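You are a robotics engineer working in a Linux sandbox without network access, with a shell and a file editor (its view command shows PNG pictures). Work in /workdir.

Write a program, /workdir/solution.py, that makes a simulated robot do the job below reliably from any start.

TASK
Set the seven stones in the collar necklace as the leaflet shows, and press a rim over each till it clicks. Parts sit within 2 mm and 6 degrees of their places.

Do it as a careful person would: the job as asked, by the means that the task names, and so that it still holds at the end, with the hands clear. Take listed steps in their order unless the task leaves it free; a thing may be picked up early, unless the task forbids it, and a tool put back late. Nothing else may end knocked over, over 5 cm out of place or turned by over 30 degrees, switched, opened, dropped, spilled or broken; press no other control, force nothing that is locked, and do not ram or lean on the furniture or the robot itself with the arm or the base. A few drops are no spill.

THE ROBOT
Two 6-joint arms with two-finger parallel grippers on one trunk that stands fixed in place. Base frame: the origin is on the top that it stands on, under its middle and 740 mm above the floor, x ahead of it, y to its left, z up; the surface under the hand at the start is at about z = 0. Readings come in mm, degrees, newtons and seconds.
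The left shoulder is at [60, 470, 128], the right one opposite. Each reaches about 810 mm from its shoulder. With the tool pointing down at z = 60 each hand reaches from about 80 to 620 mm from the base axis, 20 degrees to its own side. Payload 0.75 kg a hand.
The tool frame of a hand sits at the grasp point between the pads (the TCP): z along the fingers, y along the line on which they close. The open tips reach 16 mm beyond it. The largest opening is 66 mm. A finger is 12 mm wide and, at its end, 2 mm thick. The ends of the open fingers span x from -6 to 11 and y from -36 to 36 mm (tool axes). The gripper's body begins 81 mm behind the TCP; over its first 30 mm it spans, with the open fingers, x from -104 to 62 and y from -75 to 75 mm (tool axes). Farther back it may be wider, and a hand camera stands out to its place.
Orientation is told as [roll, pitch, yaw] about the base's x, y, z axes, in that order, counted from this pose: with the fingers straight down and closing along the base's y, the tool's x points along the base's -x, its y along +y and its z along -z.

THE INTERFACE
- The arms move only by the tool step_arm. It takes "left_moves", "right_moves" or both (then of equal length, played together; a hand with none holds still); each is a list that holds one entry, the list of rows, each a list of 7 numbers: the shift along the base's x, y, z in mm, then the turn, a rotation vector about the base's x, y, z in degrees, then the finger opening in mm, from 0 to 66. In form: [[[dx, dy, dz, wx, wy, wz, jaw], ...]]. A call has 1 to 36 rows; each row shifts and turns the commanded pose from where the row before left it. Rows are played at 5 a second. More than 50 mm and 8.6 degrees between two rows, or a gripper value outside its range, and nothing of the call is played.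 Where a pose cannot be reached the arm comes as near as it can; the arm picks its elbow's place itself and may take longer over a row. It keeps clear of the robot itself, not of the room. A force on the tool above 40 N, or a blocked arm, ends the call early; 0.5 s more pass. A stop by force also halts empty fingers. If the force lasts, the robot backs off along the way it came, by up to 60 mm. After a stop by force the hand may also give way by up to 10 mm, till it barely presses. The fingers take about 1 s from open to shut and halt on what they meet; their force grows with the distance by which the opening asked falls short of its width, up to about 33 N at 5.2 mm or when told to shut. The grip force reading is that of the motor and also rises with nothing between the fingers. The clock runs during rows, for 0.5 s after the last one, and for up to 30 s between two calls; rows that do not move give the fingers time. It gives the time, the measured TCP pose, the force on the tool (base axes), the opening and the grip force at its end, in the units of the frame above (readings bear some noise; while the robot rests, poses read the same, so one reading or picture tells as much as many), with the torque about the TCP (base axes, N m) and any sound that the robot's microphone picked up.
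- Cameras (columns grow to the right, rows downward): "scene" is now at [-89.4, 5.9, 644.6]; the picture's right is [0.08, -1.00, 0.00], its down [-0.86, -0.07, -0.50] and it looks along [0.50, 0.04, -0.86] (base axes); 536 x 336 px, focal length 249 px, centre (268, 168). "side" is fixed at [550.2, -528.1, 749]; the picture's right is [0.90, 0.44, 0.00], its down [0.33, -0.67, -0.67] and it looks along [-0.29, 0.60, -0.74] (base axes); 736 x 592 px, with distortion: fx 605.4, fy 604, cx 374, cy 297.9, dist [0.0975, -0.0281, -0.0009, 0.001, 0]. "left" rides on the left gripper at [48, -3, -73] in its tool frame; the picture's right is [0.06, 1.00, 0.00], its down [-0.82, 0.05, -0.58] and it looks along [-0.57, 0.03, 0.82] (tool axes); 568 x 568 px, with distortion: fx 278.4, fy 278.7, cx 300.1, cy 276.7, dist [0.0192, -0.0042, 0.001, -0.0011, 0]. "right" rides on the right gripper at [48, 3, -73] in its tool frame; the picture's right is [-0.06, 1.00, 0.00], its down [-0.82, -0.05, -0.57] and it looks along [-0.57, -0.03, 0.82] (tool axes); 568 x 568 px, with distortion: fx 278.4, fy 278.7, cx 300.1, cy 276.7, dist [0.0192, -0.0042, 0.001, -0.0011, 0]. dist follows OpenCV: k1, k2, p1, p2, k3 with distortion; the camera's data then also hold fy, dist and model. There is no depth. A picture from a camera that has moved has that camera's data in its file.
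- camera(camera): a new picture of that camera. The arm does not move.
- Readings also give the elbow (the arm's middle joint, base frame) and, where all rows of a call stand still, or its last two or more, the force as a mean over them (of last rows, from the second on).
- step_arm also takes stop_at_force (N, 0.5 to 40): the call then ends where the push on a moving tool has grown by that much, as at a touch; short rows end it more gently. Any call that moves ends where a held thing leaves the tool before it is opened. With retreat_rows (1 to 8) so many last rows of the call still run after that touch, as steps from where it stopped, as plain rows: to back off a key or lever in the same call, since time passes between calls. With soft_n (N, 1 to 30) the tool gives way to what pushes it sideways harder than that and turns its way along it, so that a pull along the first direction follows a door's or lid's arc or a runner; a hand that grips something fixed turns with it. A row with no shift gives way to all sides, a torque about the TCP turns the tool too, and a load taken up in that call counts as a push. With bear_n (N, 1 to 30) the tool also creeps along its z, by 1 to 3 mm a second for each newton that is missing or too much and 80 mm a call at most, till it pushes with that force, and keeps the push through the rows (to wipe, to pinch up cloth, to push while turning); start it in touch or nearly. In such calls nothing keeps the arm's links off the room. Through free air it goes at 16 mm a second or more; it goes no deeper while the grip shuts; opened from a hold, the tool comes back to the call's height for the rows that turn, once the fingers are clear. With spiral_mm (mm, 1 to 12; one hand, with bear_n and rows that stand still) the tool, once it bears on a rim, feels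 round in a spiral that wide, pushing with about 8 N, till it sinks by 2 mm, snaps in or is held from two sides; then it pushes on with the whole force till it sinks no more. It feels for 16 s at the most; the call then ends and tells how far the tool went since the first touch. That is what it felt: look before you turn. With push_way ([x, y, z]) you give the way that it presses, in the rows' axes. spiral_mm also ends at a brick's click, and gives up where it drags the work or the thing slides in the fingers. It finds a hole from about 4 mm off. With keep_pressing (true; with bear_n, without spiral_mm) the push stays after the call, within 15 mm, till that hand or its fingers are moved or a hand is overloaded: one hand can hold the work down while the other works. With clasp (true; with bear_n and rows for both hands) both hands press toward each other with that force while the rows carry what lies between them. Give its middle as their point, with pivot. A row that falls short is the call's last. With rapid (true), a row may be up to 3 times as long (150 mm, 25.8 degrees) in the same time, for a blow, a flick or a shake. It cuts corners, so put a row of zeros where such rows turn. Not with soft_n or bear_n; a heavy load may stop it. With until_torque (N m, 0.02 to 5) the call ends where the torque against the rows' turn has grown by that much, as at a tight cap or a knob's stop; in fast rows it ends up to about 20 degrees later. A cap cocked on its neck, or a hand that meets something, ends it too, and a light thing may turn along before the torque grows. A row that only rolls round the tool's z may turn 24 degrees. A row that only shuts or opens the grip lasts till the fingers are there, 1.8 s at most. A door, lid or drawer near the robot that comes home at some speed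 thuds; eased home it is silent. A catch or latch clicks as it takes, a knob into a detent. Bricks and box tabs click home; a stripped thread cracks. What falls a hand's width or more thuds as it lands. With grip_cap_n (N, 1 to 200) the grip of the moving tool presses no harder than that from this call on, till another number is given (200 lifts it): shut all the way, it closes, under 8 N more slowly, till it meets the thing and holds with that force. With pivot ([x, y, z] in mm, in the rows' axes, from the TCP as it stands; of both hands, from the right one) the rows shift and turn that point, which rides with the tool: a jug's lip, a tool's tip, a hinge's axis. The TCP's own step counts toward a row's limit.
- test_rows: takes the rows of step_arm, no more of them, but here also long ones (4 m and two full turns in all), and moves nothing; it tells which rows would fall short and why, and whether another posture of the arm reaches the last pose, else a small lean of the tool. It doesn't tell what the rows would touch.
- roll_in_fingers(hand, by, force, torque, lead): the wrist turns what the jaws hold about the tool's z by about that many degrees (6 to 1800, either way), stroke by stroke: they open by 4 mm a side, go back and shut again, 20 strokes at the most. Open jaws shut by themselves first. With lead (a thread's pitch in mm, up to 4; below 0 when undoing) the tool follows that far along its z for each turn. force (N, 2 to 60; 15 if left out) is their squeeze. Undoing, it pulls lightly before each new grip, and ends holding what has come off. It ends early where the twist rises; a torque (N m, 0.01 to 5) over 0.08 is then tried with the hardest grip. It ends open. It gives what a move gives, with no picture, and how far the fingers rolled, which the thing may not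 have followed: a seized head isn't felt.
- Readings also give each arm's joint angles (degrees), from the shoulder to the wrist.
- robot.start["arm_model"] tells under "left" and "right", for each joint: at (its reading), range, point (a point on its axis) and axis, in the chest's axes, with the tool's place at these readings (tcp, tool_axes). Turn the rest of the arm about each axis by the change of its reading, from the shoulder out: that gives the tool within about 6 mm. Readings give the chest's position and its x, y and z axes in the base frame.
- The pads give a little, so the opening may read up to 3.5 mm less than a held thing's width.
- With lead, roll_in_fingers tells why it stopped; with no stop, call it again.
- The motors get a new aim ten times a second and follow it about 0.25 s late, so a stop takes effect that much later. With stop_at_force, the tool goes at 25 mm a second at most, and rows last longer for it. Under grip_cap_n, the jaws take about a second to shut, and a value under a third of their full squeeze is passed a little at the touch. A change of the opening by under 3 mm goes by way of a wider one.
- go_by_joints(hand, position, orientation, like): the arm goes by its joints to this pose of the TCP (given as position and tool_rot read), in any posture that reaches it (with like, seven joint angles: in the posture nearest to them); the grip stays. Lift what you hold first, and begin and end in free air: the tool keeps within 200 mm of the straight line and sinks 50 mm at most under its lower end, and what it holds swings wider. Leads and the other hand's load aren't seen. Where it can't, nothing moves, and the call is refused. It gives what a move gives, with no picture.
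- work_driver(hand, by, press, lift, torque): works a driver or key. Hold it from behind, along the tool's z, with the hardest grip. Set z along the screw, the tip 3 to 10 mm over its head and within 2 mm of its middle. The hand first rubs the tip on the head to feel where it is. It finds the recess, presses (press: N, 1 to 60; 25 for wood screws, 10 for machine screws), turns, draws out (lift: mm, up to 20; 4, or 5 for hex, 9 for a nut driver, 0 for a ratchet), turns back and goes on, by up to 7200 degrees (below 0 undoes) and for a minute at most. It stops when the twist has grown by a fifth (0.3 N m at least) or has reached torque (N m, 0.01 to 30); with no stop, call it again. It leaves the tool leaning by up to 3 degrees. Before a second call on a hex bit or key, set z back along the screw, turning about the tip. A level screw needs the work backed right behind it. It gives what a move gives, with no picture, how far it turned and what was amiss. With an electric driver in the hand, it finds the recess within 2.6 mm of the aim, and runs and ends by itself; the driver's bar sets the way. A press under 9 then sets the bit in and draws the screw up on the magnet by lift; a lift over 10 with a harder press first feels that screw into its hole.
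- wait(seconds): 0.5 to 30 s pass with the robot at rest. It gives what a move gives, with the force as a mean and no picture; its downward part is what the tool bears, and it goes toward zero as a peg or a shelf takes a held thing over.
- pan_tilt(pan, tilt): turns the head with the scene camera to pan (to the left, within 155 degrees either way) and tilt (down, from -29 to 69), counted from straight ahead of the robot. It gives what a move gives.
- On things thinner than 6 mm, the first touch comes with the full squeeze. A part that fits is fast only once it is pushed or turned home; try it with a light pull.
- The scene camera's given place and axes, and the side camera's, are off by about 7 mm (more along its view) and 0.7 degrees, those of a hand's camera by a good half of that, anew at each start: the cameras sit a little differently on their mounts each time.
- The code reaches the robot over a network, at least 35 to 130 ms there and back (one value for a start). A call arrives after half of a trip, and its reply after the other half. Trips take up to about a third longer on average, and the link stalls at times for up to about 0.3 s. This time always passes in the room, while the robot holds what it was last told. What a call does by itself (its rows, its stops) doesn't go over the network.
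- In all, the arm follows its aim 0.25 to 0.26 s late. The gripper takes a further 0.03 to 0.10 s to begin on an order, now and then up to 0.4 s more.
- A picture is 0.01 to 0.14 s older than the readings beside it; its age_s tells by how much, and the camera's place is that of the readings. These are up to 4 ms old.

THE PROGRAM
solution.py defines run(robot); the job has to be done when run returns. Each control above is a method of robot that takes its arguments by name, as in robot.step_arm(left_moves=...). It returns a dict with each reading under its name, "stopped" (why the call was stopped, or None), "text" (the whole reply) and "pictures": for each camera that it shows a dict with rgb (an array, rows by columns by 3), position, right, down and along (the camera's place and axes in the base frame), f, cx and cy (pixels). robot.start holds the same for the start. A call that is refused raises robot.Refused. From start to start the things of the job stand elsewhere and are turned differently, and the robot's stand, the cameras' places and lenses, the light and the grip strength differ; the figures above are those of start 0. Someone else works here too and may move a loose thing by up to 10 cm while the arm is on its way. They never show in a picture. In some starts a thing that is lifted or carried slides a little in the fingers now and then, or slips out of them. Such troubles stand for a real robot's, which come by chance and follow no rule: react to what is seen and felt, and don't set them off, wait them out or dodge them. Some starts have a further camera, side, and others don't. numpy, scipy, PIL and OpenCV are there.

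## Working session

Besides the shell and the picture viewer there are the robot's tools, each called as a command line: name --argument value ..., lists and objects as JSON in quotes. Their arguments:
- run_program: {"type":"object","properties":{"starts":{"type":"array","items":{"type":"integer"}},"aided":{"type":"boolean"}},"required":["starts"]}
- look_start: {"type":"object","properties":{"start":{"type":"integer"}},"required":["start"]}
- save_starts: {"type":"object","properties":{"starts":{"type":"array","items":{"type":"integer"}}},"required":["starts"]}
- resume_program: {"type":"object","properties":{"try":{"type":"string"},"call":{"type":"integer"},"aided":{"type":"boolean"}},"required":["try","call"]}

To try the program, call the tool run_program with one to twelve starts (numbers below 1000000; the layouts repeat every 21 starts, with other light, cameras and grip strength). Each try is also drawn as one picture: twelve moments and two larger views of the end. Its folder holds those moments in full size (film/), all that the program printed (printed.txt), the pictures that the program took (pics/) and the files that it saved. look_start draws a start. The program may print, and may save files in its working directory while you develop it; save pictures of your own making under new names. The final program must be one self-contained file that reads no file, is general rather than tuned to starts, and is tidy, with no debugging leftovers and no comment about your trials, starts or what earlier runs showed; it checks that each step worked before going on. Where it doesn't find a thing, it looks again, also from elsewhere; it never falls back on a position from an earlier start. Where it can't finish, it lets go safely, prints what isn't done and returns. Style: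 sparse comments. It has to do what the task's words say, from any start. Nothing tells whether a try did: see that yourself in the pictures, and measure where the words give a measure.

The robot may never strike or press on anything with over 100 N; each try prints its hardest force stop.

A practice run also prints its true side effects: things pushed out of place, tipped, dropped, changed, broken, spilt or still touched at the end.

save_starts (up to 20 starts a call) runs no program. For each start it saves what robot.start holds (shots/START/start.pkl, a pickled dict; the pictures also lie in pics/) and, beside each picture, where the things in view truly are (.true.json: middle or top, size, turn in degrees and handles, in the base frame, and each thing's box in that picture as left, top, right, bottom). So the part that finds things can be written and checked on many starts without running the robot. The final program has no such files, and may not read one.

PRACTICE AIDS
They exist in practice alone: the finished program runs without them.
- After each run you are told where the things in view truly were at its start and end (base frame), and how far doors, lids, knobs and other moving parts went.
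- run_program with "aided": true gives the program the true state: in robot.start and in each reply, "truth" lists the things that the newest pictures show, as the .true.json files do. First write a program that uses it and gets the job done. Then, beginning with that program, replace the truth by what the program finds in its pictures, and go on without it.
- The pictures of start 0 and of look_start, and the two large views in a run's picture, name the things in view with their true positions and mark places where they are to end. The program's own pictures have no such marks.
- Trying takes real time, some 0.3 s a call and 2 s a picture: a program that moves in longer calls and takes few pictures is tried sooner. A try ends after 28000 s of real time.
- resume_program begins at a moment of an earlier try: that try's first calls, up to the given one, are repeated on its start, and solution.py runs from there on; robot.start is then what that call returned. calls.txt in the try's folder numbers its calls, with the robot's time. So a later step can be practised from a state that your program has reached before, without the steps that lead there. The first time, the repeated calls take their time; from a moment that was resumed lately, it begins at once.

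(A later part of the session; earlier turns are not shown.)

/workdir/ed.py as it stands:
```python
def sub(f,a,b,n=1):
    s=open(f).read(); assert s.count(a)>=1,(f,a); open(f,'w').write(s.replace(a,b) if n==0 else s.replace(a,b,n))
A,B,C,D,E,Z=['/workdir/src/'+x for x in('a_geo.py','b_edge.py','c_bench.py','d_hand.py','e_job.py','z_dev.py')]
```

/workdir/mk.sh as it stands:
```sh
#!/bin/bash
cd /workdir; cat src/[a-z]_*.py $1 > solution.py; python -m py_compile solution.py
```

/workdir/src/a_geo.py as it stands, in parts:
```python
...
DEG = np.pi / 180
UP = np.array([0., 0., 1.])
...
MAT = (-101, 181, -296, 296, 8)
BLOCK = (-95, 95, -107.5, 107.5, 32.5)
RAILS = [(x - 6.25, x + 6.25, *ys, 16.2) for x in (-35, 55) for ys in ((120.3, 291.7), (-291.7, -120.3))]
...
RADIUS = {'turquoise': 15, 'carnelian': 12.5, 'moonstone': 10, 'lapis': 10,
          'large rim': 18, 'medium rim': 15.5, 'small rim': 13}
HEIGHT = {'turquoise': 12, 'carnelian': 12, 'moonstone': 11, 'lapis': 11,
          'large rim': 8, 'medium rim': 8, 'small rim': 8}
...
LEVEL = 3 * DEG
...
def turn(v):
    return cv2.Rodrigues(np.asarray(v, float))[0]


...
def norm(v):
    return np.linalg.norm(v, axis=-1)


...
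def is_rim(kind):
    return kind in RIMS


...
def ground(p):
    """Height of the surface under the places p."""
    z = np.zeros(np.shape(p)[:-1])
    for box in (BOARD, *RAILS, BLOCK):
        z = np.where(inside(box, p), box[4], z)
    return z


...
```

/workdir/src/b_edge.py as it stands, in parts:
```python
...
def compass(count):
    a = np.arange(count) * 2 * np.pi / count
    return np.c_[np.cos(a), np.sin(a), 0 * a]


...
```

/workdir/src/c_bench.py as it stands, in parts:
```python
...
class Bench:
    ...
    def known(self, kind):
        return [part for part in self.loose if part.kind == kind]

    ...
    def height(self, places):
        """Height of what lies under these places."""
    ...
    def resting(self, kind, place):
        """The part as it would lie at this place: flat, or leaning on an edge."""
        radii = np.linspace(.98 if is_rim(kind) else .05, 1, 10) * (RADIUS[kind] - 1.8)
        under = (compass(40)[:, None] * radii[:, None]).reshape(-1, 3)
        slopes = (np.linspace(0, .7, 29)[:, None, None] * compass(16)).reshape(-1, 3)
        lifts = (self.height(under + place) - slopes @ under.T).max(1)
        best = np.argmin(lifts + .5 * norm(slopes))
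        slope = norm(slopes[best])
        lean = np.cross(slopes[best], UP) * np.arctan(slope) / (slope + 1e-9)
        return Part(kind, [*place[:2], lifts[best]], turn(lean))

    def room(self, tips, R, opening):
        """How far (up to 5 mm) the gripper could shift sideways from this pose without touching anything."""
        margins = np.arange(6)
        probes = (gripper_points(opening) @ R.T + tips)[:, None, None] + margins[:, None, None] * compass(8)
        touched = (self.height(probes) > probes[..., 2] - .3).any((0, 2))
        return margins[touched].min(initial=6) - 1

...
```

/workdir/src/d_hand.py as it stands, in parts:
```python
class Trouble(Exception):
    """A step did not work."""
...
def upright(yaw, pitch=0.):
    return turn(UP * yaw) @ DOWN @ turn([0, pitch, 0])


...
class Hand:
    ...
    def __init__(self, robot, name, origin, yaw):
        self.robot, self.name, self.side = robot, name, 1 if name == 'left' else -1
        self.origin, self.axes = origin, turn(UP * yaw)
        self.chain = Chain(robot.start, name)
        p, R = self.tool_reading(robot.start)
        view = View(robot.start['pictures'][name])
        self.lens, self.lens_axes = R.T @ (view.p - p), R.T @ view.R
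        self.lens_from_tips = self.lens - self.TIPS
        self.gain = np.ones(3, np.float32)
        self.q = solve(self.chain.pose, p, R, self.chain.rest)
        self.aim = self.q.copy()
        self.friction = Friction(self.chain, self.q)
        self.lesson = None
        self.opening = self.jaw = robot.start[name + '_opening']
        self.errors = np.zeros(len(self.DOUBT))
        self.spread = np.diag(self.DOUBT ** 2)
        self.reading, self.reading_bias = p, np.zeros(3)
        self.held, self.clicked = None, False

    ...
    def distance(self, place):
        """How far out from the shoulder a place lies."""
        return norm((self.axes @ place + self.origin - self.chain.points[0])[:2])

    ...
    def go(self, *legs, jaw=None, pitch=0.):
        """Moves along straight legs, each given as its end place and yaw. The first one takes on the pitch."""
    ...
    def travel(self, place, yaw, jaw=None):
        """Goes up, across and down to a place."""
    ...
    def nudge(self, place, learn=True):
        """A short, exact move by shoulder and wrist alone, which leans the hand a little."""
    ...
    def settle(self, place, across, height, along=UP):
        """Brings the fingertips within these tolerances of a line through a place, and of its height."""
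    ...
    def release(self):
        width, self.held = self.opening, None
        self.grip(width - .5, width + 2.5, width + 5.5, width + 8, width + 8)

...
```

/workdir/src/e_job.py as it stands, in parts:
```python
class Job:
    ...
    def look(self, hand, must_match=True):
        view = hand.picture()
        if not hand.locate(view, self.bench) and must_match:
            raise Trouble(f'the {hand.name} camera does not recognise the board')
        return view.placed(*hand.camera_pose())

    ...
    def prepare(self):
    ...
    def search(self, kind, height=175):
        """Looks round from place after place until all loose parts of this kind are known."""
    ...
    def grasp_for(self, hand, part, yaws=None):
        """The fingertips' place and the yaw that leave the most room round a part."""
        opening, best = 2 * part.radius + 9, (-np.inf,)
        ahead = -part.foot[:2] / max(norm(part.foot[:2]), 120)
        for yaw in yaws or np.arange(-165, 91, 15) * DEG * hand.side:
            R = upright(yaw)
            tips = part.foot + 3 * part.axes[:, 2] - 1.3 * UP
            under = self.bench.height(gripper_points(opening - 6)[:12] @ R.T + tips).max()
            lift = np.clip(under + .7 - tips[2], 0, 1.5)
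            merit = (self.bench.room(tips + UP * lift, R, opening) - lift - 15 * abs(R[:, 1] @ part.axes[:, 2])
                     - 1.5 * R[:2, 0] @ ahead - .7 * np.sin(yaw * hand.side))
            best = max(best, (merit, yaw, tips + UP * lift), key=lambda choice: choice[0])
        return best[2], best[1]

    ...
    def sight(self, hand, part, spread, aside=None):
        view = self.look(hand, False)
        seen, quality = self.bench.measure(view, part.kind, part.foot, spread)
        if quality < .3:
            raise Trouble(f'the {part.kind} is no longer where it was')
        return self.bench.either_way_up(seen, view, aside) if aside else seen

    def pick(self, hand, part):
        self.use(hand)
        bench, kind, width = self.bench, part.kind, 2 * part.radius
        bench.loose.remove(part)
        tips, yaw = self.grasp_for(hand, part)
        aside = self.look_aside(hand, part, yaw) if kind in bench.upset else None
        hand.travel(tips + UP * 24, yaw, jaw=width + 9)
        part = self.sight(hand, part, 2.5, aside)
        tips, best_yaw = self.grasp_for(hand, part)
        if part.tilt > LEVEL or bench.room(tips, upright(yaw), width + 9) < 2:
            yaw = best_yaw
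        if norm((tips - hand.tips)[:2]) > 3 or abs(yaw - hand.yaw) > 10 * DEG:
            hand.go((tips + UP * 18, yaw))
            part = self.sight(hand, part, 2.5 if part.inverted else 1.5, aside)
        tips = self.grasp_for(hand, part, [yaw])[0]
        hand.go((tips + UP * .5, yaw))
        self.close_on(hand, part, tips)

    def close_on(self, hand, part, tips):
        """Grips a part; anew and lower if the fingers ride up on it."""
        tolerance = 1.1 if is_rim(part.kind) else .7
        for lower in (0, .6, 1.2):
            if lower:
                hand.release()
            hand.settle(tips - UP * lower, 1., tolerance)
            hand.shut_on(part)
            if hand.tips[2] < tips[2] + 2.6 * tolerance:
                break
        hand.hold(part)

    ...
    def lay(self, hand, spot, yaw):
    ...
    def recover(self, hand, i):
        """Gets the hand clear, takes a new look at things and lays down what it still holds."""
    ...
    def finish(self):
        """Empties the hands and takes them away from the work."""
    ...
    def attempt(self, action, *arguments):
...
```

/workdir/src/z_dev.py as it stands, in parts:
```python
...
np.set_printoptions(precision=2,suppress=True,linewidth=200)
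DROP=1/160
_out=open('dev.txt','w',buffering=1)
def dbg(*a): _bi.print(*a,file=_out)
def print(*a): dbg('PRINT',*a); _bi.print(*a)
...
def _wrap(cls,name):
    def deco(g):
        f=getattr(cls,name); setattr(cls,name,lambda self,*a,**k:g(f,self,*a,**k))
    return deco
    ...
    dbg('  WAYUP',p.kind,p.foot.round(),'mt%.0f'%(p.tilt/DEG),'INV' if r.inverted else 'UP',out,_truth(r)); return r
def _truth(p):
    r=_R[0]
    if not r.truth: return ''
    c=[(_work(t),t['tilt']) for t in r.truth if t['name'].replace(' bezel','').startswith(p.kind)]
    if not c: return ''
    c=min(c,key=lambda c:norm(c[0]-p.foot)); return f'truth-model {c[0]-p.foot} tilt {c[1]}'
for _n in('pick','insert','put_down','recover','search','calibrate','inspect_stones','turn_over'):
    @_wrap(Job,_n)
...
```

```bash
cd /workdir; cp -r src src_v4; cat x5.py; cat > e7.py <<'EOF'
from ed import *
sub(E,"""        hand.travel(tips + UP * 24, yaw, jaw=width + 9)
        part = self.sight(hand, part, 2.5, aside)
        tips, best_yaw = self.grasp_for(hand, part)
        if part.tilt > LEVEL or bench.room(tips, upright(yaw), width + 9) < 2:
            yaw = best_yaw
        if norm((tips - hand.tips)[:2]) > 3 or abs(yaw - hand.yaw) > 10 * DEG:
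""","""        hand.travel(tips + UP * max(24, BLOCK[4] + 9 - tips[2]), yaw, jaw=width + 9)
        part = self.sight(hand, part, 2.5, aside)
        tips, best_yaw = self.grasp_for(hand, part)
        if part.tilt > LEVEL or bench.room(tips, upright(yaw), width + 9) < 2:
            yaw = best_yaw
        if part.foot[2] < RAILS[0][4] and bench.room(tips, upright(yaw), width + 9) < 1:
            self.drag_clear(hand, part)
            raise Trouble(f'there was no room for the fingers round the {kind}')
        if norm((tips - hand.tips)[:2]) > 3 or hand.tips[2] > tips[2] + 29 or abs(yaw - hand.yaw) > 10 * DEG:
""")
sub(E,"""    def close_on(self""","""    def drag_clear(self, hand, part):
        \"\"\"Slides a part out of a corner with the shut fingertips: a rim by its hole, a stone by its top.\"\"\"
        bench, top = self.bench, part.foot + UP * (HEIGHT[part.kind] - 3.5)
        along = np.linspace(.2, 1, 5)[:, None, None]
        track = part.foot + compass(24) * (part.radius - 4 + 14 * along)
        way = min(compass(16), key=lambda way: abs(bench.height(track + way * 28 * along) - part.foot[2]).mean())
        yaw = max(hand.yaws, key=lambda yaw: bench.room(top + UP * 2, upright(yaw), 0) - abs(yaw - hand.yaw))
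        hand.go((np.r_[top[:2], hand.tips[2]], yaw), jaw=0)
        hand.go((top + UP * 6, yaw))
        hand.settle(top + UP * 6, 1., 1.5)
        hand.nudge(top, learn=False)
        hand.nudge(hand.tips + way * 24 - UP * 2.5, learn=False)

    def close_on(self""")
sub(E,"yaws or np.arange(-165, 91, 15) * DEG * hand.side:","yaws or hand.yaws:")
sub(D,"""        self.origin, self.axes = origin, turn(UP * yaw)
""","""        self.origin, self.axes = origin, turn(UP * yaw)
        self.yaws = np.arange(-165, 91, 15) * DEG * self.side
""")
sub(Z,"DROP=1/160","DROP=0")
sub(Z,"'inspect_stones','turn_over')","'inspect_stones','turn_over','drag_clear')")
sub(Z,"""def _truth(p):""","""@_wrap(Job,'close_on')
def _(f,j,h,p,tips):
    dbg('  room',j.bench.room(tips,upright(h.yaw),2*p.radius+9),'z %.0f'%p.foot[2]); return f(j,h,p,tips)
def _truth(p):""")
EOF
python e7.py; ./mk.sh
```

```text
def _flips(robot):
    job = Job(robot); _J[0]=job
    job.prepare(); b=job.bench; b.upset=set(RADIUS)
    kinds=list(RADIUS); robot.rng.shuffle(kinds)
    for kind in kinds[:5]:
        try:
            part=min(b.known(kind),key=lambda p:norm(p.foot[:2]))
            hand=min(job.hands,key=lambda h:h.distance(part.foot)); home=part.foot.copy()
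            job.pick(hand,part)
            for k in range(3):
                dbg('FLIP',k,kind,'believed inverted',hand.held.inverted)
                if k and not hand.held.inverted: break
                job.turn_over(hand)
                if not any(norm(p.foot[:2]-(-70,86*hand.side))<40 for p in b.known(kind)): raise Trouble('lost after flip')
                part=min(b.known(kind),key=lambda p:norm(p.foot[:2]-(-70,86*hand.side)))
                job.pick(hand,part)
            job.lay(hand,home,0)
        except Trouble as t:
            print(t); job.attempt(job.recover,hand,0)
    job.finish()
_run=_flips
```

```bash
cd /workdir; cat > x6.py <<'EOF'

def _corners(robot):
    job = Job(robot); _J[0]=job; rng=robot.rng
    job.prepare(); b=job.bench
    kinds=list(RADIUS); rng.shuffle(kinds)
    for kind in kinds[:5]:
        try:
            part=min(b.known(kind),key=lambda p:norm(p.foot[:2]))
            hand=min(job.hands,key=lambda h:h.distance(part.foot)); home=part.foot.copy(); r=part.radius
            job.pick(hand,part)
            x=-35+rng.choice([-1,1,1])*(6.25+r+rng.uniform(.5,4)); y=(107.5+r+rng.uniform(1,4))*hand.side
            spot=np.array([x,y,8.]); yaw=-90*DEG*hand.side
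            hand.travel(spot+UP*36,yaw); job.look(hand,False); hand.go((spot+UP*18,yaw)); hand.release(); b.upset.add(kind); b.let_go_at=hand.tips
            job.recover(hand,0)
            dbg('CORNER',kind,spot.round())
            for k in range(4):
                near=[p for p in b.known(kind) if norm((p.foot-spot)[:2])<50]
                if not near: job.search(kind); near=[p for p in b.known(kind) if norm((p.foot-spot)[:2])<70]
                if not near: dbg('OUTCOME lost',kind); break
                part=min(near,key=lambda p:norm(p.foot-spot))
                if job.attempt(job.pick,hand,part):
                    dbg('OUTCOME picked',kind,'try',k); job.lay(hand,home,0); break
                job.attempt(job.recover,hand,0)
            else: dbg('OUTCOME failed',kind)
        except Trouble as t:
            print(t); job.attempt(job.recover,hand,0)
    job.finish()
_run=_corners
EOF
./mk.sh x6.py
```

```text
(no output)
```

run_program --starts '[0,3,7,10]' --aided true

```text
start 0: the program ran to its end; ended at 824 s after 340 calls; force stops 0; side effects: none; picture: runs/022_start0/film.png
truly, at the start (base frame, mm): turquoise cabochon middle [186.0, 225.0, 14.0], turned -118.0 degrees; carnelian cabochon middle [340.0, 248.0, 22.0], turned 127.0 degrees; carnelian cabochon middle [340.0, 124.0, 22.0], turned 164.0 degrees; moonstone cabochon middle [250.0, 209.0, 22.0], turned -159.0 degrees; moonstone cabochon middle [250.0, 117.0, 22.0], turned -122.0 degrees; lapis cabochon middle [250.0, 163.0, 22.0], turned -85.0 degrees; lapis cabochon middle [250.0, 255.0, 22.0], turned -48.0 degrees; large bezel rim middle [340.0, -226.0, 20.0], turned 90.0 degrees; medium bezel rim middle [340.0, -164.0, 20.0], turned 90.0 degrees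; medium bezel rim middle [340.0, -288.0, 20.0], turned 90.0 degrees; small bezel rim middle [250.0, -295.0, 20.0], turned 90.0 degrees; small bezel rim middle [250.0, -249.0, 20.0], turned 90.0 degrees; small bezel rim middle [250.0, -203.0, 20.0], turned 90.0 degrees; small bezel rim middle [250.0, -157.0, 20.0], turned 90.0 degrees; collar setting block middle [285.0, -20.0, 24.0], turned -90.0 degrees; green work board middle [325.0, -20.0, 8.0], turned -90.0 degrees
truly, at the end (base frame, mm): turquoise cabochon middle [187.0, 225.0, 14.0], turned -118.0 degrees; carnelian cabochon middle [341.0, 248.0, 22.0], turned 127.0 degrees; carnelian cabochon middle [268.0, 97.0, 21.0], turned 164.0 degrees; moonstone cabochon middle [251.0, 209.0, 22.0], turned -159.0 degrees; moonstone cabochon middle [276.0, 103.0, 14.0], turned -152.0 degrees; lapis cabochon middle [250.0, 166.0, 22.0], turned 67.0 degrees; lapis cabochon middle [251.0, 255.0, 22.0], turned -48.0 degrees; large bezel rim middle [289.0, -160.0, 12.0], turned 96.0 degrees; medium bezel rim middle [342.0, -164.0, 20.0], turned 90.0 degrees; medium bezel rim middle [342.0, -288.0, 20.0], turned 90.0 degrees; small bezel rim middle [252.0, -295.0, 20.0], turned 90.0 degrees; small bezel rim middle [252.0, -249.0, 20.0], turned 90.0 degrees; small bezel rim middle [252.0, -203.0, 20.0], turned 90.0 degrees; small bezel rim middle [251.0, -160.0, 20.0], turned 30.0 degrees; purple cloth middle [327.0, -473.0, 0.0], its own corners [[199.0, -343.0, 1.0], [195.0, -592.0, 1.0], [447.0, -599.0, 1.0], [451.0, -350.0, 2.0]], 100% lying open; collar setting block middle [291.0, -21.0, 24.0], turned -89.0 degrees
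there was no room for the fingers round the small rim
the right hand does not settle
the right hand does not settle
the right hand does not settle
there was no room for the fingers round the large rim
the left hand does not settle
the left hand does not settle
there was no room for the fingers round the lapis
there was no room for the fingers round the moonstone
there was no room for the fingers round the moonstone
there was no room for the fingers round the moonstone
there was no room for the fingers round the moonstone
END calls 340 pics 88 sim 824 real 1111 cpu 82

start 3: the program ran to its end; ended at 688 s after 287 calls; force stops 0; side effects: none; picture: runs/022_start3/film.png
truly, at the start (base frame, mm): turquoise cabochon middle [410.0, 306.0, 14.0], turned -55.0 degrees; carnelian cabochon middle [340.0, 348.0, 22.0], turned 127.0 degrees; carnelian cabochon middle [340.0, 224.0, 22.0], turned 164.0 degrees; moonstone cabochon middle [250.0, 309.0, 22.0], turned -159.0 degrees; moonstone cabochon middle [250.0, 217.0, 22.0], turned -122.0 degrees; lapis cabochon middle [250.0, 263.0, 22.0], turned -85.0 degrees; lapis cabochon middle [250.0, 355.0, 22.0], turned -48.0 degrees; large bezel rim middle [340.0, -126.0, 20.0], turned 90.0 degrees; medium bezel rim middle [340.0, -64.0, 20.0], turned 90.0 degrees; medium bezel rim middle [340.0, -188.0, 20.0], turned 90.0 degrees; small bezel rim middle [250.0, -195.0, 20.0], turned 90.0 degrees; small bezel rim middle [250.0, -149.0, 20.0], turned 90.0 degrees; small bezel rim middle [250.0, -103.0, 20.0], turned 90.0 degrees; small bezel rim middle [250.0, -57.0, 20.0], turned 90.0 degrees; collar setting block middle [285.0, 80.0, 24.0], turned -90.0 degrees; green work board middle [325.0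, 80.0, 8.0], turned -90.0 degrees
truly, at the end (base frame, mm): turquoise cabochon middle [228.0, 203.0, 17.0], turned -32.0 degrees; carnelian cabochon middle [341.0, 348.0, 22.0], turned 127.0 degrees; carnelian cabochon middle [212.0, 224.0, 14.0], turned 177.0 degrees; moonstone cabochon middle [251.0, 309.0, 22.0], turned -159.0 degrees; moonstone cabochon middle [252.0, 217.0, 22.0], turned -122.0 degrees; lapis cabochon middle [219.0, 266.0, 14.0], turned 170.0 degrees; lapis cabochon middle [251.0, 355.0, 22.0], turned -48.0 degrees; large bezel rim middle [341.0, -126.0, 20.0], turned 90.0 degrees; medium bezel rim middle [273.0, -47.0, 20.0], turned 81.0 degrees; medium bezel rim middle [341.0, -188.0, 20.0], turned 90.0 degrees; small bezel rim middle [251.0, -195.0, 20.0], turned 90.0 degrees; small bezel rim middle [251.0, -149.0, 20.0], turned 90.0 degrees; small bezel rim middle [251.0, -103.0, 20.0], turned 90.0 degrees; small bezel rim middle [251.0, -57.0, 20.0], turned 90.0 degrees; purple cloth middle [327.0, -374.0, 0.0], its own corners [[199.0, -243.0, 1.0], [194.0, -492.0, 1.0], [447.0, -499.0, 1.0], [451.0, -250.0, 2.0]], 100% lying open; collar setting block middle [286.0, 79.0, 24.0], turned -90.0 degrees
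there was no room for the fingers round the carnelian
there was no room for the fingers round the carnelian
there was no room for the fingers round the carnelian
there was no room for the fingers round the carnelian
the right hand does not settle
the fingers did not close on a turquoise
there was no room for the fingers round the turquoise
the left hand does not settle
there was no room for the fingers round the turquoise
the small rim is no longer where it was
there was no room for the fingers round the lapis
END calls 287 pics 78 sim 688 real 905 cpu 74

start 7: the program ran to its end; ended at 693 s after 297 calls; force stops 0; side effects: none; picture: runs/022_start7/film.png
truly, at the start (base frame, mm): turquoise cabochon middle [202.0, 117.0, 6.0], turned -94.0 degrees; carnelian cabochon middle [390.0, 248.0, 22.0], turned 127.0 degrees; carnelian cabochon middle [390.0, 124.0, 22.0], turned 164.0 degrees; moonstone cabochon middle [300.0, 209.0, 22.0], turned -159.0 degrees; moonstone cabochon middle [300.0, 117.0, 22.0], turned -122.0 degrees; lapis cabochon middle [300.0, 163.0, 22.0], turned -85.0 degrees; lapis cabochon middle [300.0, 255.0, 22.0], turned -48.0 degrees; large bezel rim middle [390.0, -226.0, 20.0], turned 90.0 degrees; medium bezel rim middle [390.0, -164.0, 20.0], turned 90.0 degrees; medium bezel rim middle [390.0, -288.0, 20.0], turned 90.0 degrees; small bezel rim middle [300.0, -295.0, 20.0], turned 90.0 degrees; small bezel rim middle [300.0, -249.0, 20.0], turned 90.0 degrees; small bezel rim middle [300.0, -203.0, 20.0], turned 90.0 degrees; small bezel rim middle [300.0, -157.0, 20.0], turned 90.0 degrees; collar setting block middle [335.0, -20.0, 24.0], turned -90.0 degrees; green work board middle [375.0, -20.0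, 8.0], turned -90.0 degrees
truly, at the end (base frame, mm): turquoise cabochon middle [343.0, 111.0, 14.0], turned -124.0 degrees; carnelian cabochon middle [390.0, 248.0, 22.0], turned 127.0 degrees; carnelian cabochon middle [390.0, 124.0, 22.0], turned 164.0 degrees; moonstone cabochon middle [300.0, 209.0, 22.0], turned -159.0 degrees; moonstone cabochon middle [301.0, 119.0, 22.0], turned -51.0 degrees; lapis cabochon middle [317.0, 106.0, 14.0], turned -87.0 degrees; lapis cabochon middle [300.0, 255.0, 22.0], turned -48.0 degrees; large bezel rim middle [389.0, -227.0, 20.0], turned 33.0 degrees; medium bezel rim middle [390.0, -164.0, 20.0], turned 90.0 degrees; medium bezel rim middle [390.0, -288.0, 20.0], turned 90.0 degrees; small bezel rim middle [300.0, -295.0, 20.0], turned 90.0 degrees; small bezel rim middle [300.0, -249.0, 20.0], turned 90.0 degrees; small bezel rim middle [300.0, -207.0, 20.0], turned 90.0 degrees; small bezel rim middle [300.0, -158.0, 20.0], turned 9.0 degrees; purple cloth middle [377.0, -474.0, 0.0], its own corners [[249.0, -343.0, 1.0], [244.0, -592.0, 1.0], [497.0, -599.0, 1.0], [501.0, -350.0, 2.0]], 100% lying open; collar setting block middle [337.0, -11.0, 24.0], turned -90.0 degrees
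there was no room for the fingers round the moonstone
there was no room for the fingers round the turquoise
there was no room for the fingers round the turquoise
there was no room for the fingers round the turquoise
there was no room for the fingers round the turquoise
the lapis is no longer where it was
the lapis is no longer where it was
the left hand does not settle
there was no room for the fingers round the lapis
there was no room for the fingers round the large rim
there was no room for the fingers round the small rim
END calls 297 pics 83 sim 693 real 902 cpu 69

start 10: the program ran to its end; ended at 839 s after 318 calls; force stops 3, the hardest at 59 N; side effects: collar rim is still touched; picture: runs/022_start10/film.png
truly, at the start (base frame, mm): turquoise cabochon middle [338.0, 425.0, 6.0], turned 159.0 degrees; carnelian cabochon middle [340.0, 348.0, 22.0], turned 127.0 degrees; carnelian cabochon middle [340.0, 224.0, 22.0], turned 164.0 degrees; moonstone cabochon middle [250.0, 309.0, 22.0], turned -159.0 degrees; moonstone cabochon middle [250.0, 217.0, 22.0], turned -122.0 degrees; lapis cabochon middle [250.0, 263.0, 22.0], turned -85.0 degrees; lapis cabochon middle [250.0, 355.0, 22.0], turned -48.0 degrees; large bezel rim middle [340.0, -126.0, 20.0], turned 90.0 degrees; medium bezel rim middle [340.0, -64.0, 20.0], turned 90.0 degrees; medium bezel rim middle [340.0, -188.0, 20.0], turned 90.0 degrees; small bezel rim middle [250.0, -195.0, 20.0], turned 90.0 degrees; small bezel rim middle [250.0, -149.0, 20.0], turned 90.0 degrees; small bezel rim middle [250.0, -103.0, 20.0], turned 90.0 degrees; small bezel rim middle [250.0, -57.0, 20.0], turned 90.0 degrees; purple cloth middle [327.0, -374.0, 0.0], its own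 corners [[199.0, -243.0, 1.0], [194.0, -492.0, 1.0], [447.0, -499.0, 1.0], [451.0, -250.0, 2.0]], 100% lying open; collar setting block middle [285.0, 80.0, 24.0], turned -90.0 degrees
truly, at the end (base frame, mm): turquoise cabochon middle [287.0, 209.0, 14.0], turned 167.0 degrees; carnelian cabochon middle [340.0, 348.0, 22.0], turned 127.0 degrees; carnelian cabochon middle [268.0, 214.0, 20.0], turned -158.0 degrees; moonstone cabochon middle [250.0, 309.0, 22.0], turned -159.0 degrees; moonstone cabochon middle [249.0, 217.0, 22.0], turned -121.0 degrees; lapis cabochon middle [267.0, 196.0, 17.0], turned -161.0 degrees; lapis cabochon middle [250.0, 355.0, 22.0], turned -48.0 degrees; large bezel rim middle [284.0, -69.0, 12.0], turned 90.0 degrees; medium bezel rim middle [214.0, -205.0, 174.0], turned -6.0 degrees; medium bezel rim middle [340.0, -188.0, 20.0], turned 90.0 degrees; small bezel rim middle [250.0, -195.0, 20.0], turned 90.0 degrees; small bezel rim middle [250.0, -149.0, 20.0], turned 90.0 degrees; small bezel rim middle [250.0, -103.0, 20.0], turned 90.0 degrees; small bezel rim middle [252.0, -57.0, 20.0], turned 90.0 degrees; purple cloth middle [327.0, -374.0, 0.0], its own corners [[199.0, -243.0, 1.0], [194.0, -492.0, 1.0], [447.0, -499.0, 1.0], [451.0, -250.0, 2.0]], 100% lying open; collar setting block middle [286.0, 79.0, 24.0], turned -90.0 degrees
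there was no room for the fingers round the turquoise
there was no room for the fingers round the turquoise
there was no room for the fingers round the turquoise
there was no room for the fingers round the turquoise
there was no room for the fingers round the lapis
the left arm was stopped: stopped in row 5 (left hand): the force on the tool passed its limit at 46 N (the readings are from after the stop); the commanded pose is now the measured one
the left arm was stopped: stopped in row 5 (left hand): the force on the tool passed its limit at 56 N (the readings are from after the stop); the commanded pose is now the measured one
the left arm was stopped: stopped in row 5 (left hand): the force on the tool passed its limit at 59 N (the readings are from after the stop); the commanded pose is now the measured one
the large rim is no longer where it was
the large rim is no longer where it was
the large rim is no longer where it was
the large rim is no longer where it was
there was no room for the fingers round the medium rim
END calls 318 pics 103 sim 839 real 1177 cpu 103
```

```bash
cd /workdir; cat > t62.py <<'EOF'
import sys,re,glob
for f in sorted(glob.glob(f'runs/{sys.argv[1]}_start*/dev.txt')):
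    print('==',f); on=False
    for l in open(f):
        l=l.rstrip()
        if l.startswith('CORNER'): on=True
        if not on: continue
        if re.search('CORNER|OUTCOME|PRINT|DRAG|  room',l): print(l[:110])
        elif 'WAYUP' in l: print('   ',re.sub(r"\['.*'\]",'',l)[:120])
        if l.startswith('OUTCOME'): on=False
EOF
python t62.py 022 | uniq | head -170
```

```text
== runs/022_start0/dev.txt
CORNER small rim [ -57. -124.    8.]
      WAYUP small rim [ -56. -124.    8.] mt0 UP  truth-model [-0.04  0.13  0.  ] tilt 0
43 t=85 DRAG_CLEAR right small rim [ -55.96 -124.13    8.  ]
PRINT there was no room for the fingers round the small rim
      WAYUP small rim [ -77. -132.    8.] mt0 UP  truth-model [ 0.37 -0.17  0.  ] tilt 0
      WAYUP small rim [ -77. -132.    8.] mt0 UP  truth-model [ 0.38 -0.03  0.  ] tilt 0
  room 5 z 8
OUTCOME picked small rim try 1
CORNER large rim [ -10. -127.    8.]
      WAYUP large rim [ -12. -128.   16.] mt28 UP  truth-model [  2.27   1.04 -11.5 ] tilt 27
  room -1 z 16
PRINT the right hand does not settle
      WAYUP large rim [ -12. -128.   16.] mt28 UP  truth-model [  2.19   0.98 -11.5 ] tilt 27
  room -1 z 16
PRINT the right hand does not settle
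      WAYUP large rim [ -12. -128.   16.] mt27 UP  truth-model [  1.98   1.77 -11.48] tilt 27
      WAYUP large rim [ -12. -128.   16.] mt28 UP  truth-model [  2.1    1.82 -11.5 ] tilt 27
  room -1 z 16
PRINT the right hand does not settle
      WAYUP large rim [  -8. -126.    8.] mt0 INV  truth-model [ 1.23  1.   -3.  ] tilt 27
137 t=294 DRAG_CLEAR right large rim [ -10.23 -126.      8.  ]
PRINT there was no room for the fingers round the large rim
OUTCOME failed large rim
CORNER lapis [-52. 119.   8.]
      WAYUP lapis [-52. 129.  22.] mt35 UP  truth-model [  2.74   2.56 -19.62] tilt 140
      WAYUP lapis [-53. 127.   8.] mt0 INV  truth-model [ 3.3  4.3 -6. ] tilt 140
  room -1 z 8
PRINT the left hand does not settle
      WAYUP lapis [-51. 130.  22.] mt35 UP  truth-model [  2.5    2.07 -19.62] tilt 143
      WAYUP lapis [-53. 127.   8.] mt0 INV  truth-model [ 3.19  4.05 -6.  ] tilt 143
  room -1 z 8
PRINT the left hand does not settle
      WAYUP lapis [-49. 129.  12.] mt28 UP  truth-model [  0.68   0.76 -10.35] tilt 143
205 t=459 DRAG_CLEAR left lapis [-48.68 129.24  12.35]
PRINT there was no room for the fingers round the lapis
      WAYUP lapis [-49. 132.  12.] mt27 UP  truth-model [ 0.67  0.11 -9.15] tilt 156
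  room 1 z 12
OUTCOME picked lapis try 3
CORNER moonstone [-16. 119.   8.]
      WAYUP moonstone [-16. 124.   8.] mt0 UP  truth-model [1.3  0.04 0.  ] tilt 0
241 t=542 DRAG_CLEAR left moonstone [-16.3  123.96   8.  ]
PRINT there was no room for the fingers round the moonstone
      WAYUP moonstone [-13. 124.   8.] mt0 UP  truth-model [1.82 0.1  0.  ] tilt 0
253 t=568 DRAG_CLEAR left moonstone [-12.82 123.9    8.  ]
PRINT there was no room for the fingers round the moonstone
      WAYUP moonstone [-12. 124.   8.] mt0 UP  truth-model [1.79 0.02 0.  ] tilt 0
265 t=595 DRAG_CLEAR left moonstone [-11.79 123.98   8.  ]
PRINT there was no room for the fingers round the moonstone
      WAYUP moonstone [-11. 124.   8.] mt0 UP  truth-model [1.83 0.3  0.  ] tilt 0
278 t=623 DRAG_CLEAR left moonstone [-10.83 123.7    8.  ]
PRINT there was no room for the fingers round the moonstone
OUTCOME failed moonstone
CORNER carnelian [-13. 124.   8.]
OUTCOME lost carnelian
== runs/022_start10/dev.txt
CORNER turquoise [-12. 125.   8.]
      WAYUP turquoise [-12. 123.   8.] mt0 UP  truth-model [-0.51  0.45  0.  ] tilt 0
45 t=92 DRAG_CLEAR left turquoise [-12.49 122.55   8.  ]
PRINT there was no room for the fingers round the turquoise
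      WAYUP turquoise [ -9. 124.   8.] mt0 UP  truth-model [ 0.45 -0.75  0.  ] tilt 0
58 t=122 DRAG_CLEAR left turquoise [ -9.45 123.75   8.  ]
PRINT there was no room for the fingers round the turquoise
      WAYUP turquoise [ -6. 124.   8.] mt0 UP  truth-model [-0.21 -0.63  0.  ] tilt 0
70 t=148 DRAG_CLEAR left turquoise [ -5.79 123.63   8.  ]
PRINT there was no room for the fingers round the turquoise
      WAYUP turquoise [ -4. 125.   8.] mt0 UP  truth-model [0.26 0.15 0.  ] tilt 0
82 t=175 DRAG_CLEAR left turquoise [ -4.26 124.85   8.  ]
PRINT there was no room for the fingers round the turquoise
OUTCOME failed turquoise
CORNER lapis [-18. 119.   8.]
      WAYUP lapis [-17. 116.   8.] mt0 INV  truth-model [-1.29 -0.89 -1.  ] tilt 34
106 t=229 DRAG_CLEAR left lapis [-17.71 117.89   8.  ]
PRINT there was no room for the fingers round the lapis
      WAYUP lapis [-15. 121.  17.] mt35 UP  truth-model [ -2.19  -2.68 -10.17] tilt 25
      WAYUP lapis [-13. 121.  18.] mt35 INV  truth-model [-2.37 -1.45 -1.  ] tilt 25
PRINT the left arm was stopped: stopped in row 5 (left hand): the force on the tool passed its limit at 46 N (
      WAYUP lapis [-15. 121.  17.] mt35 UP  truth-model [ -2.17  -2.6  -10.02] tilt 25
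      WAYUP lapis [-13. 120.  18.] mt35 INV  truth-model [-2.17 -1.67 -1.  ] tilt 25
PRINT the left arm was stopped: stopped in row 5 (left hand): the force on the tool passed its limit at 56 N (
      WAYUP lapis [-15. 121.  17.] mt35 UP  truth-model [ -2.32  -2.85 -10.5 ] tilt 25
      WAYUP lapis [-13. 120.  18.] mt35 INV  truth-model [-2.37 -1.31 -1.  ] tilt 25
PRINT the left arm was stopped: stopped in row 5 (left hand): the force on the tool passed its limit at 59 N (
OUTCOME failed lapis
CORNER large rim [ -10. -129.    8.]
      WAYUP large rim [ -12. -130.   17.] mt29 UP  truth-model [  2.4    0.66 -11.88] tilt 28
PRINT the large rim is no longer where it was
      WAYUP large rim [ -12. -130.   17.] mt29 UP  truth-model [  2.37   0.63 -11.88] tilt 28
PRINT the large rim is no longer where it was
      WAYUP large rim [ -12. -130.   17.] mt29 UP  truth-model [  2.33   0.63 -11.88] tilt 28
PRINT the large rim is no longer where it was
      WAYUP large rim [ -12. -130.   17.] mt29 UP  truth-model [  2.41   0.63 -11.88] tilt 28
PRINT the large rim is no longer where it was
OUTCOME failed large rim
CORNER medium rim [ -12. -125.    8.]
      WAYUP medium rim [   0. -128.    8.] mt0 INV  truth-model [-5.31  2.71 -2.  ] tilt 46
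215 t=475 DRAG_CLEAR right medium rim [   0.31 -128.71    8.  ]
PRINT there was no room for the fingers round the medium rim
OUTCOME lost medium rim
CORNER carnelian [-15. 123.   8.]
OUTCOME lost carnelian
== runs/022_start3/dev.txt
CORNER carnelian [-56. 122.   8.]
      WAYUP carnelian [-55. 121.   8.] mt0 UP  truth-model [-0.13 -0.2   0.  ] tilt 0
47 t=91 DRAG_CLEAR left carnelian [-54.87 121.2    8.  ]
PRINT there was no room for the fingers round the carnelian
      WAYUP carnelian [-56. 122.   8.] mt0 UP  truth-model [ 0.25 -0.22  0.  ] tilt 0
59 t=119 DRAG_CLEAR left carnelian [-56.25 122.22   8.  ]
PRINT there was no room for the fingers round the carnelian
      WAYUP carnelian [-57. 125.   8.] mt0 UP  truth-model [ 0.3  -0.18  0.  ] tilt 0
72 t=149 DRAG_CLEAR left carnelian [-57.3  125.18   8.  ]
PRINT there was no room for the fingers round the carnelian
      WAYUP carnelian [-58. 127.   8.] mt0 UP  truth-model [-0.13  0.1   0.  ] tilt 0
84 t=174 DRAG_CLEAR left carnelian [-57.87 126.9    8.  ]
PRINT there was no room for the fingers round the carnelian
OUTCOME failed carnelian
CORNER medium rim [ -11. -126.    8.]
      WAYUP medium rim [ -15. -128.   17.] mt33 UP  truth-model [  2.31   1.29 -11.88] tilt 33
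      WAYUP medium rim [ -15. -128.   17.] mt33 UP  truth-model [  2.25   1.22 -11.88] tilt 33
  room -1 z 17
PRINT the right hand does not settle
OUTCOME lost medium rim
CORNER turquoise [-60. 125.   8.]
      WAYUP turquoise [-58. 120.  24.] mt35 UP  truth-model [  0.22   0.76 -16.71] tilt 34
  room 0 z 24
PRINT the fingers did not close on a turquoise
      WAYUP turquoise [-55. 121.  12.] mt18 UP  truth-model [ 5.49 -0.98 -5.28] tilt 44
196 t=477 DRAG_CLEAR left turquoise [-57.49 122.98  12.28]
PRINT there was no room for the fingers round the turquoise
      WAYUP turquoise [-59. 123.   8.] mt0 UP  truth-model [ 4.34  0.54 -2.  ] tilt 28
212 t=511 DRAG_CLEAR left turquoise [-59.34 124.46   8.  ]
PRINT the left hand does not settle
      WAYUP turquoise [-58. 122.   8.] mt0 INV  truth-model [ 1.5  -0.41 -2.  ] tilt 20
232 t=550 DRAG_CLEAR left turquoise [-57.5  122.41   8.  ]
PRINT there was no room for the fingers round the turquoise
OUTCOME failed turquoise
CORNER lapis [-16. 121.   8.]
      WAYUP lapis [-17. 120.   8.] mt0 UP  truth-model [0.95 0.57 0.  ] tilt 0
265 t=633 DRAG_CLEAR left lapis [-16.95 120.43   8.  ]
PRINT there was no room for the fingers round the lapis
      WAYUP lapis [  1. 126.   8.] mt0 UP  truth-model [ 0.45 -0.12  0.  ] tilt 0
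      WAYUP lapis [  1. 126.   8.] mt0 UP  truth-model [ 0.46 -0.03  0.  ] tilt 0
  room 4 z 8
OUTCOME picked lapis try 1
== runs/022_start7/dev.txt
CORNER moonstone [-16. 120.   8.]
      WAYUP moonstone [-16. 119.   8.] mt0 UP  truth-model [-0.07  0.17  0.  ] tilt 0
43 t=84 DRAG_CLEAR left moonstone [-15.93 118.83   8.  ]
PRINT there was no room for the fingers round the moonstone
      WAYUP moonstone [  2. 124.   8.] mt0 UP  truth-model [ 0.2  -0.25  0.  ] tilt 0
      WAYUP moonstone [  2. 124.   8.] mt0 UP  truth-model [ 0.18 -0.26  0.  ] tilt 0
  room 4 z 8
OUTCOME picked moonstone try 1
CORNER turquoise [-13. 124.   8.]
      WAYUP turquoise [-12. 123.   8.] mt0 UP  truth-model [ 0.23 -0.24  0.  ] tilt 0
83 t=176 DRAG_CLEAR left turquoise [-12.23 123.24   8.  ]
PRINT there was no room for the fingers round the turquoise
      WAYUP turquoise [-11. 123.   8.] mt0 UP  truth-model [-0.02  0.03  0.  ] tilt 0
96 t=206 DRAG_CLEAR left turquoise [-10.98 122.97   8.  ]
PRINT there was no room for the fingers round the turquoise
      WAYUP turquoise [-10. 125.   8.] mt0 UP  truth-model [ 0.08 -0.54  0.  ] tilt 0
109 t=236 DRAG_CLEAR left turquoise [-10.08 124.54   8.  ]
PRINT there was no room for the fingers round the turquoise
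      WAYUP turquoise [ -7. 124.   8.] mt0 UP  truth-model [-0.28  0.09  0.  ] tilt 0
121 t=264 DRAG_CLEAR left turquoise [ -6.72 123.91   8.  ]
PRINT there was no room for the fingers round the turquoise
OUTCOME failed turquoise
CORNER lapis [-17. 121.   8.]
PRINT the lapis is no longer where it was
      WAYUP lapis [-17. 121.   8.] mt0 INV  truth-model [-3.11 -1.23  0.  ] tilt 46
```

```bash
cd /workdir; grep -A8 "DRAG_CLEAR" runs/022_start7/dev.txt | grep -E "DRAG|move" | grep -v travel | cut -c1-150 | head -24;  grep -A8 "DRAG_CLEAR" runs/022_start3/dev.txt | grep -E "DRAG|move" | grep -v travel | cut -c1-150 | head -12; grep -B12 -m1 "TEXT.*passed its limit" runs/022_start10/dev.txt | cut -c1-200
```

```text
43 t=84 DRAG_CLEAR left moonstone [-15.93 118.83   8.  ] 
    44 move l go d=0.7 miss [-0.14 -0.15  0.2 ] F [-0.3, 0.5, -2.6] reach 455 
    45 move l go d=20.0 miss [-0.65  0.18  0.91] F [-5.2, 6.6, -3.9] reach 455 
    46 move l nudge d=6.9 miss [ 0.42 -0.78  4.41] F [-3.0, 4.1, 0.9] reach 455 contact
    47 move l nudge d=23.8 miss [-2.49 -2.64  1.84] F [-4.0, 4.8, -2.2] reach 464 contact
    49 move l go d=79.3 miss [-0.44 -0.84 -0.77] F [6.6, -7.7, 1.8] reach 464 
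83 t=176 DRAG_CLEAR left turquoise [-12.23 123.24   8.  ] 
    84 move l go d=0.1 miss [ 0.14 -0.37  1.09] F [-4.1, 6.7, -4.2] reach 454 
    85 move l go d=19.2 miss [ 0.37 -2.12 -0.89] F [4.5, -6.2, -0.6] reach 454 
    86 move l nudge d=2.1 miss [-0.35 -0.16  0.27] F [-4.8, 6.4, -2.4] reach 454 
    87 move l nudge d=5.5 miss [ 0.61 -1.42  4.45] F [1.6, -1.1, 5.4] reach 454 contact
    88 move l nudge d=23.8 miss [-0.16 -0.08  0.71] F [3.2, -3.2, -0.3] reach 463 contact
96 t=206 DRAG_CLEAR left turquoise [-10.98 122.97   8.  ] 
    97 move l go d=1.2 miss [-0.25  0.37  0.31] F [-2.6, 5.0, -3.3] reach 455 
    98 move l go d=19.5 miss [-0.99  1.22  0.95] F [-4.9, 7.5, -4.5] reach 455 
    99 move l nudge d=1.6 miss [ 0.11 -0.92  0.19] F [7.3, -9.9, 1.5] reach 455 
    100 move l nudge d=7.2 miss [-0.28 -0.4   4.74] F [1.4, -2.3, 1.1] reach 455 contact
    101 move l nudge d=23.8 miss [-0.27  0.01  0.19] F [3.0, -3.6, -1.8] reach 463 contact
109 t=236 DRAG_CLEAR left turquoise [-10.08 124.54   8.  ] 
    110 move l go d=1.6 miss [-0.25  0.17  0.25] F [3.3, -6.2, 0.0] reach 454 
    111 move l go d=21.3 miss [-0.67  0.23  0.36] F [-3.2, 5.4, -3.4] reach 454 
    112 move l nudge d=6.4 miss [ 0.39 -1.27  4.27] F [2.3, -4.7, 4.0] reach 454 contact
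    113 move l nudge d=23.8 miss [-0.72 -0.1  -0.48] F [-4.5, 4.2, -1.6] reach 463 contact
    115 move l go d=80.7 miss [ 1.22 -0.74 -0.81] F [-1.7, 0.5, -2.4] reach 464 
47 t=91 DRAG_CLEAR left carnelian [-54.87 121.2    8.  ] 
    48 move l go d=0.5 miss [ 1.6  -1.29 -0.14] F [1.0, 0.7, -2.3] reach 312 
    49 move l go d=19.1 miss [ 0.08 -0.49  0.05] F [0.0, 0.6, -2.8] reach 312 
    50 move l nudge d=6.1 miss [ 0.98 -1.23  3.86] F [-4.2, 8.1, -0.6] reach 312 contact
    51 move l nudge d=24.0 miss [ 0.39 -1.09  0.96] F [1.9, -1.8, -1.7] reach 290 contact
    53 move l go d=79.7 miss [-0.91 -0.7   0.28] F [0.3, -1.9, -2.2] reach 291 
59 t=119 DRAG_CLEAR left carnelian [-56.25 122.22   8.  ] 
    60 move l go d=0.7 miss [ 0.84 -0.89  0.43] F [0.9, 0.5, -1.2] reach 310 
    61 move l go d=19.5 miss [-0.73  0.88  1.37] F [-1.0, 1.3, -1.1] reach 310 
    62 move l nudge d=1.1 miss [ 0.54 -0.41 -0.28] F [4.3, -3.9, -0.6] reach 310 
    63 move l nudge d=7.1 miss [ 0.78 -1.35  3.79] F [-1.9, 1.4, 2.8] reach 310 contact
    64 move l nudge d=24.0 miss [ 0.62 -0.84  1.9 ] F [2.2, -2.1, -0.2] reach 289 contact
  118 look l  tips [ 10.62 123.03 139.15] yaw -4 lean [0.12 0.04] corr [0.13 0.12 0.03] 370 0.81 blk [ 0.15 -0.11 -0.02] op 66.1
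  survey () [0, 0, 0, 0, 0, 0, 0] [('carnel', 55, 144, 16, 0), ('moonst', -35, 137, 16, 0), ('moonst', -35, 229, 16, 0), ('carnel', 55, 268, 16, 0), ('turquo', 2, 129, 8, 0), ('lapis', -35, 275, 16, 0
  truth unknown [('lapis ', -17, 118, 7, 25)]
118 t=257 PICK left lapis [-16.35 117.     8.  ] 
    119 move l go d=133.9 miss [0.48 0.01 0.53] F [-2.4, 1.0, -1.6] reach 295 
  120 look l  tips [-101.29  116.7    66.53] yaw -90 lean [ 0.22 -0.28] corr [ 0.19 -0.07 -0.03] 612 0.79 blk [ 0.04 -0.09  0.03] op 66.1
    121 move l go d=88.6 miss [ 1.06 -0.71 -0.47] F [2.8, -3.6, -1.2] reach 341 
  122 look l  tips [-15.5  115.96  41.  ] yaw -90 lean [-0.04 -0.05] corr [0.01 0.43 0.01] 316 0.56 blk [ 0.02 -0.09  0.02] op 28.9
  WAYUP lapis [-15. 121.  17.] mt35 UP ['1.00 0.91 d3.3 m1.86', '0.84 0.83 d0.5 m1.58'] truth-model [ -2.19  -2.68 -10.17] tilt 25
    123 move l go d=5.2 miss [ 0.75 -1.26  1.01] F [0.2, 0.7, -2.3] reach 338 
  124 look l  tips [-16.18 119.51  38.71] yaw -150 lean [ 0.   -0.23] corr [ 0.26  0.07 -0.23] 135 0.78 blk [ 0.03 -0.11  0.01] op 28.9
  WAYUP lapis [-13. 121.  18.] mt35 INV ['0.94 0.92 d6.3 m1.27', '0.88 0.83 d1.5 m1.41'] truth-model [-2.37 -1.45 -1.  ] tilt 25
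   TEXT 125 stopped in row 5 (left hand): the force on the tool passed its limit at 46 N (the readings are from after the stop); the commanded pose is now the measured one
```

```bash
cd /workdir; cat > e8.py <<'EOF'
from ed import *
s=open(E).read()
a=s.index("    def drag_clear"); b=s.index("    def close_on")
s=s[:a]+'''    def drag_clear(self, hand, part):
        """Slides a part out of a corner with the shut fingertips: a rim by its hole, a stone by its slope."""
        bench, level = self.bench, ground(part.foot)
        along = np.linspace(.2, 1, 5)[:, None, None]
        track = part.foot + compass(24) * (part.radius - 4 + 14 * along)
        way = min(compass(16), key=lambda way: abs(bench.height(track + way * 28 * along) - level).mean())
        hook = part.foot + UP * 4.5 - way * (0 if is_rim(part.kind) else .65 * part.radius)
        yaw = max(hand.yaws, key=lambda yaw: bench.room(hook + UP * 5, upright(yaw), 0)
                  + 3 * abs(upright(yaw)[:, 1] @ way) - abs(yaw - hand.yaw) / 2)
        hand.go((np.r_[hook[:2], hand.tips[2]], yaw), jaw=0)
        hand.go((hook + UP * 9, yaw))
        hand.settle(hook + UP * 9, 1., 1.5)
        hand.nudge(hook, learn=False)
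        hand.nudge(hand.tips + way * 24 - UP * 2.5, learn=False)
        hand.go((hand.tips + UP * 30, yaw))

'''+s[b:]
open(E,'w').write(s)
sub(E,"if part.foot[2] < RAILS[0][4] and bench.room","if ground(part.foot) <= MAT[4] and bench.room")
sub(C,"""        lifts = (self.height(under + place) - slopes @ under.T).max(1)
""","""        heights = self.height(under + place)
        heights[heights > ground(place) + 20] = ground(place)
        lifts = (heights - slopes @ under.T).max(1)
""")
EOF
python e8.py; sed -i 's/hand.go((spot+UP\*18,yaw)); hand.release()/hand.go((spot+UP*rng.choice([12,18,30]),yaw)); hand.release()/; s/6.25+r+rng.uniform(.5,4)/6.25+r+rng.uniform(1.5,6)/; s/107.5+r+rng.uniform(1,4)/107.5+r+rng.uniform(2,5)/' x6.py; ./mk.sh x6.py
```

```text
(no output)
```

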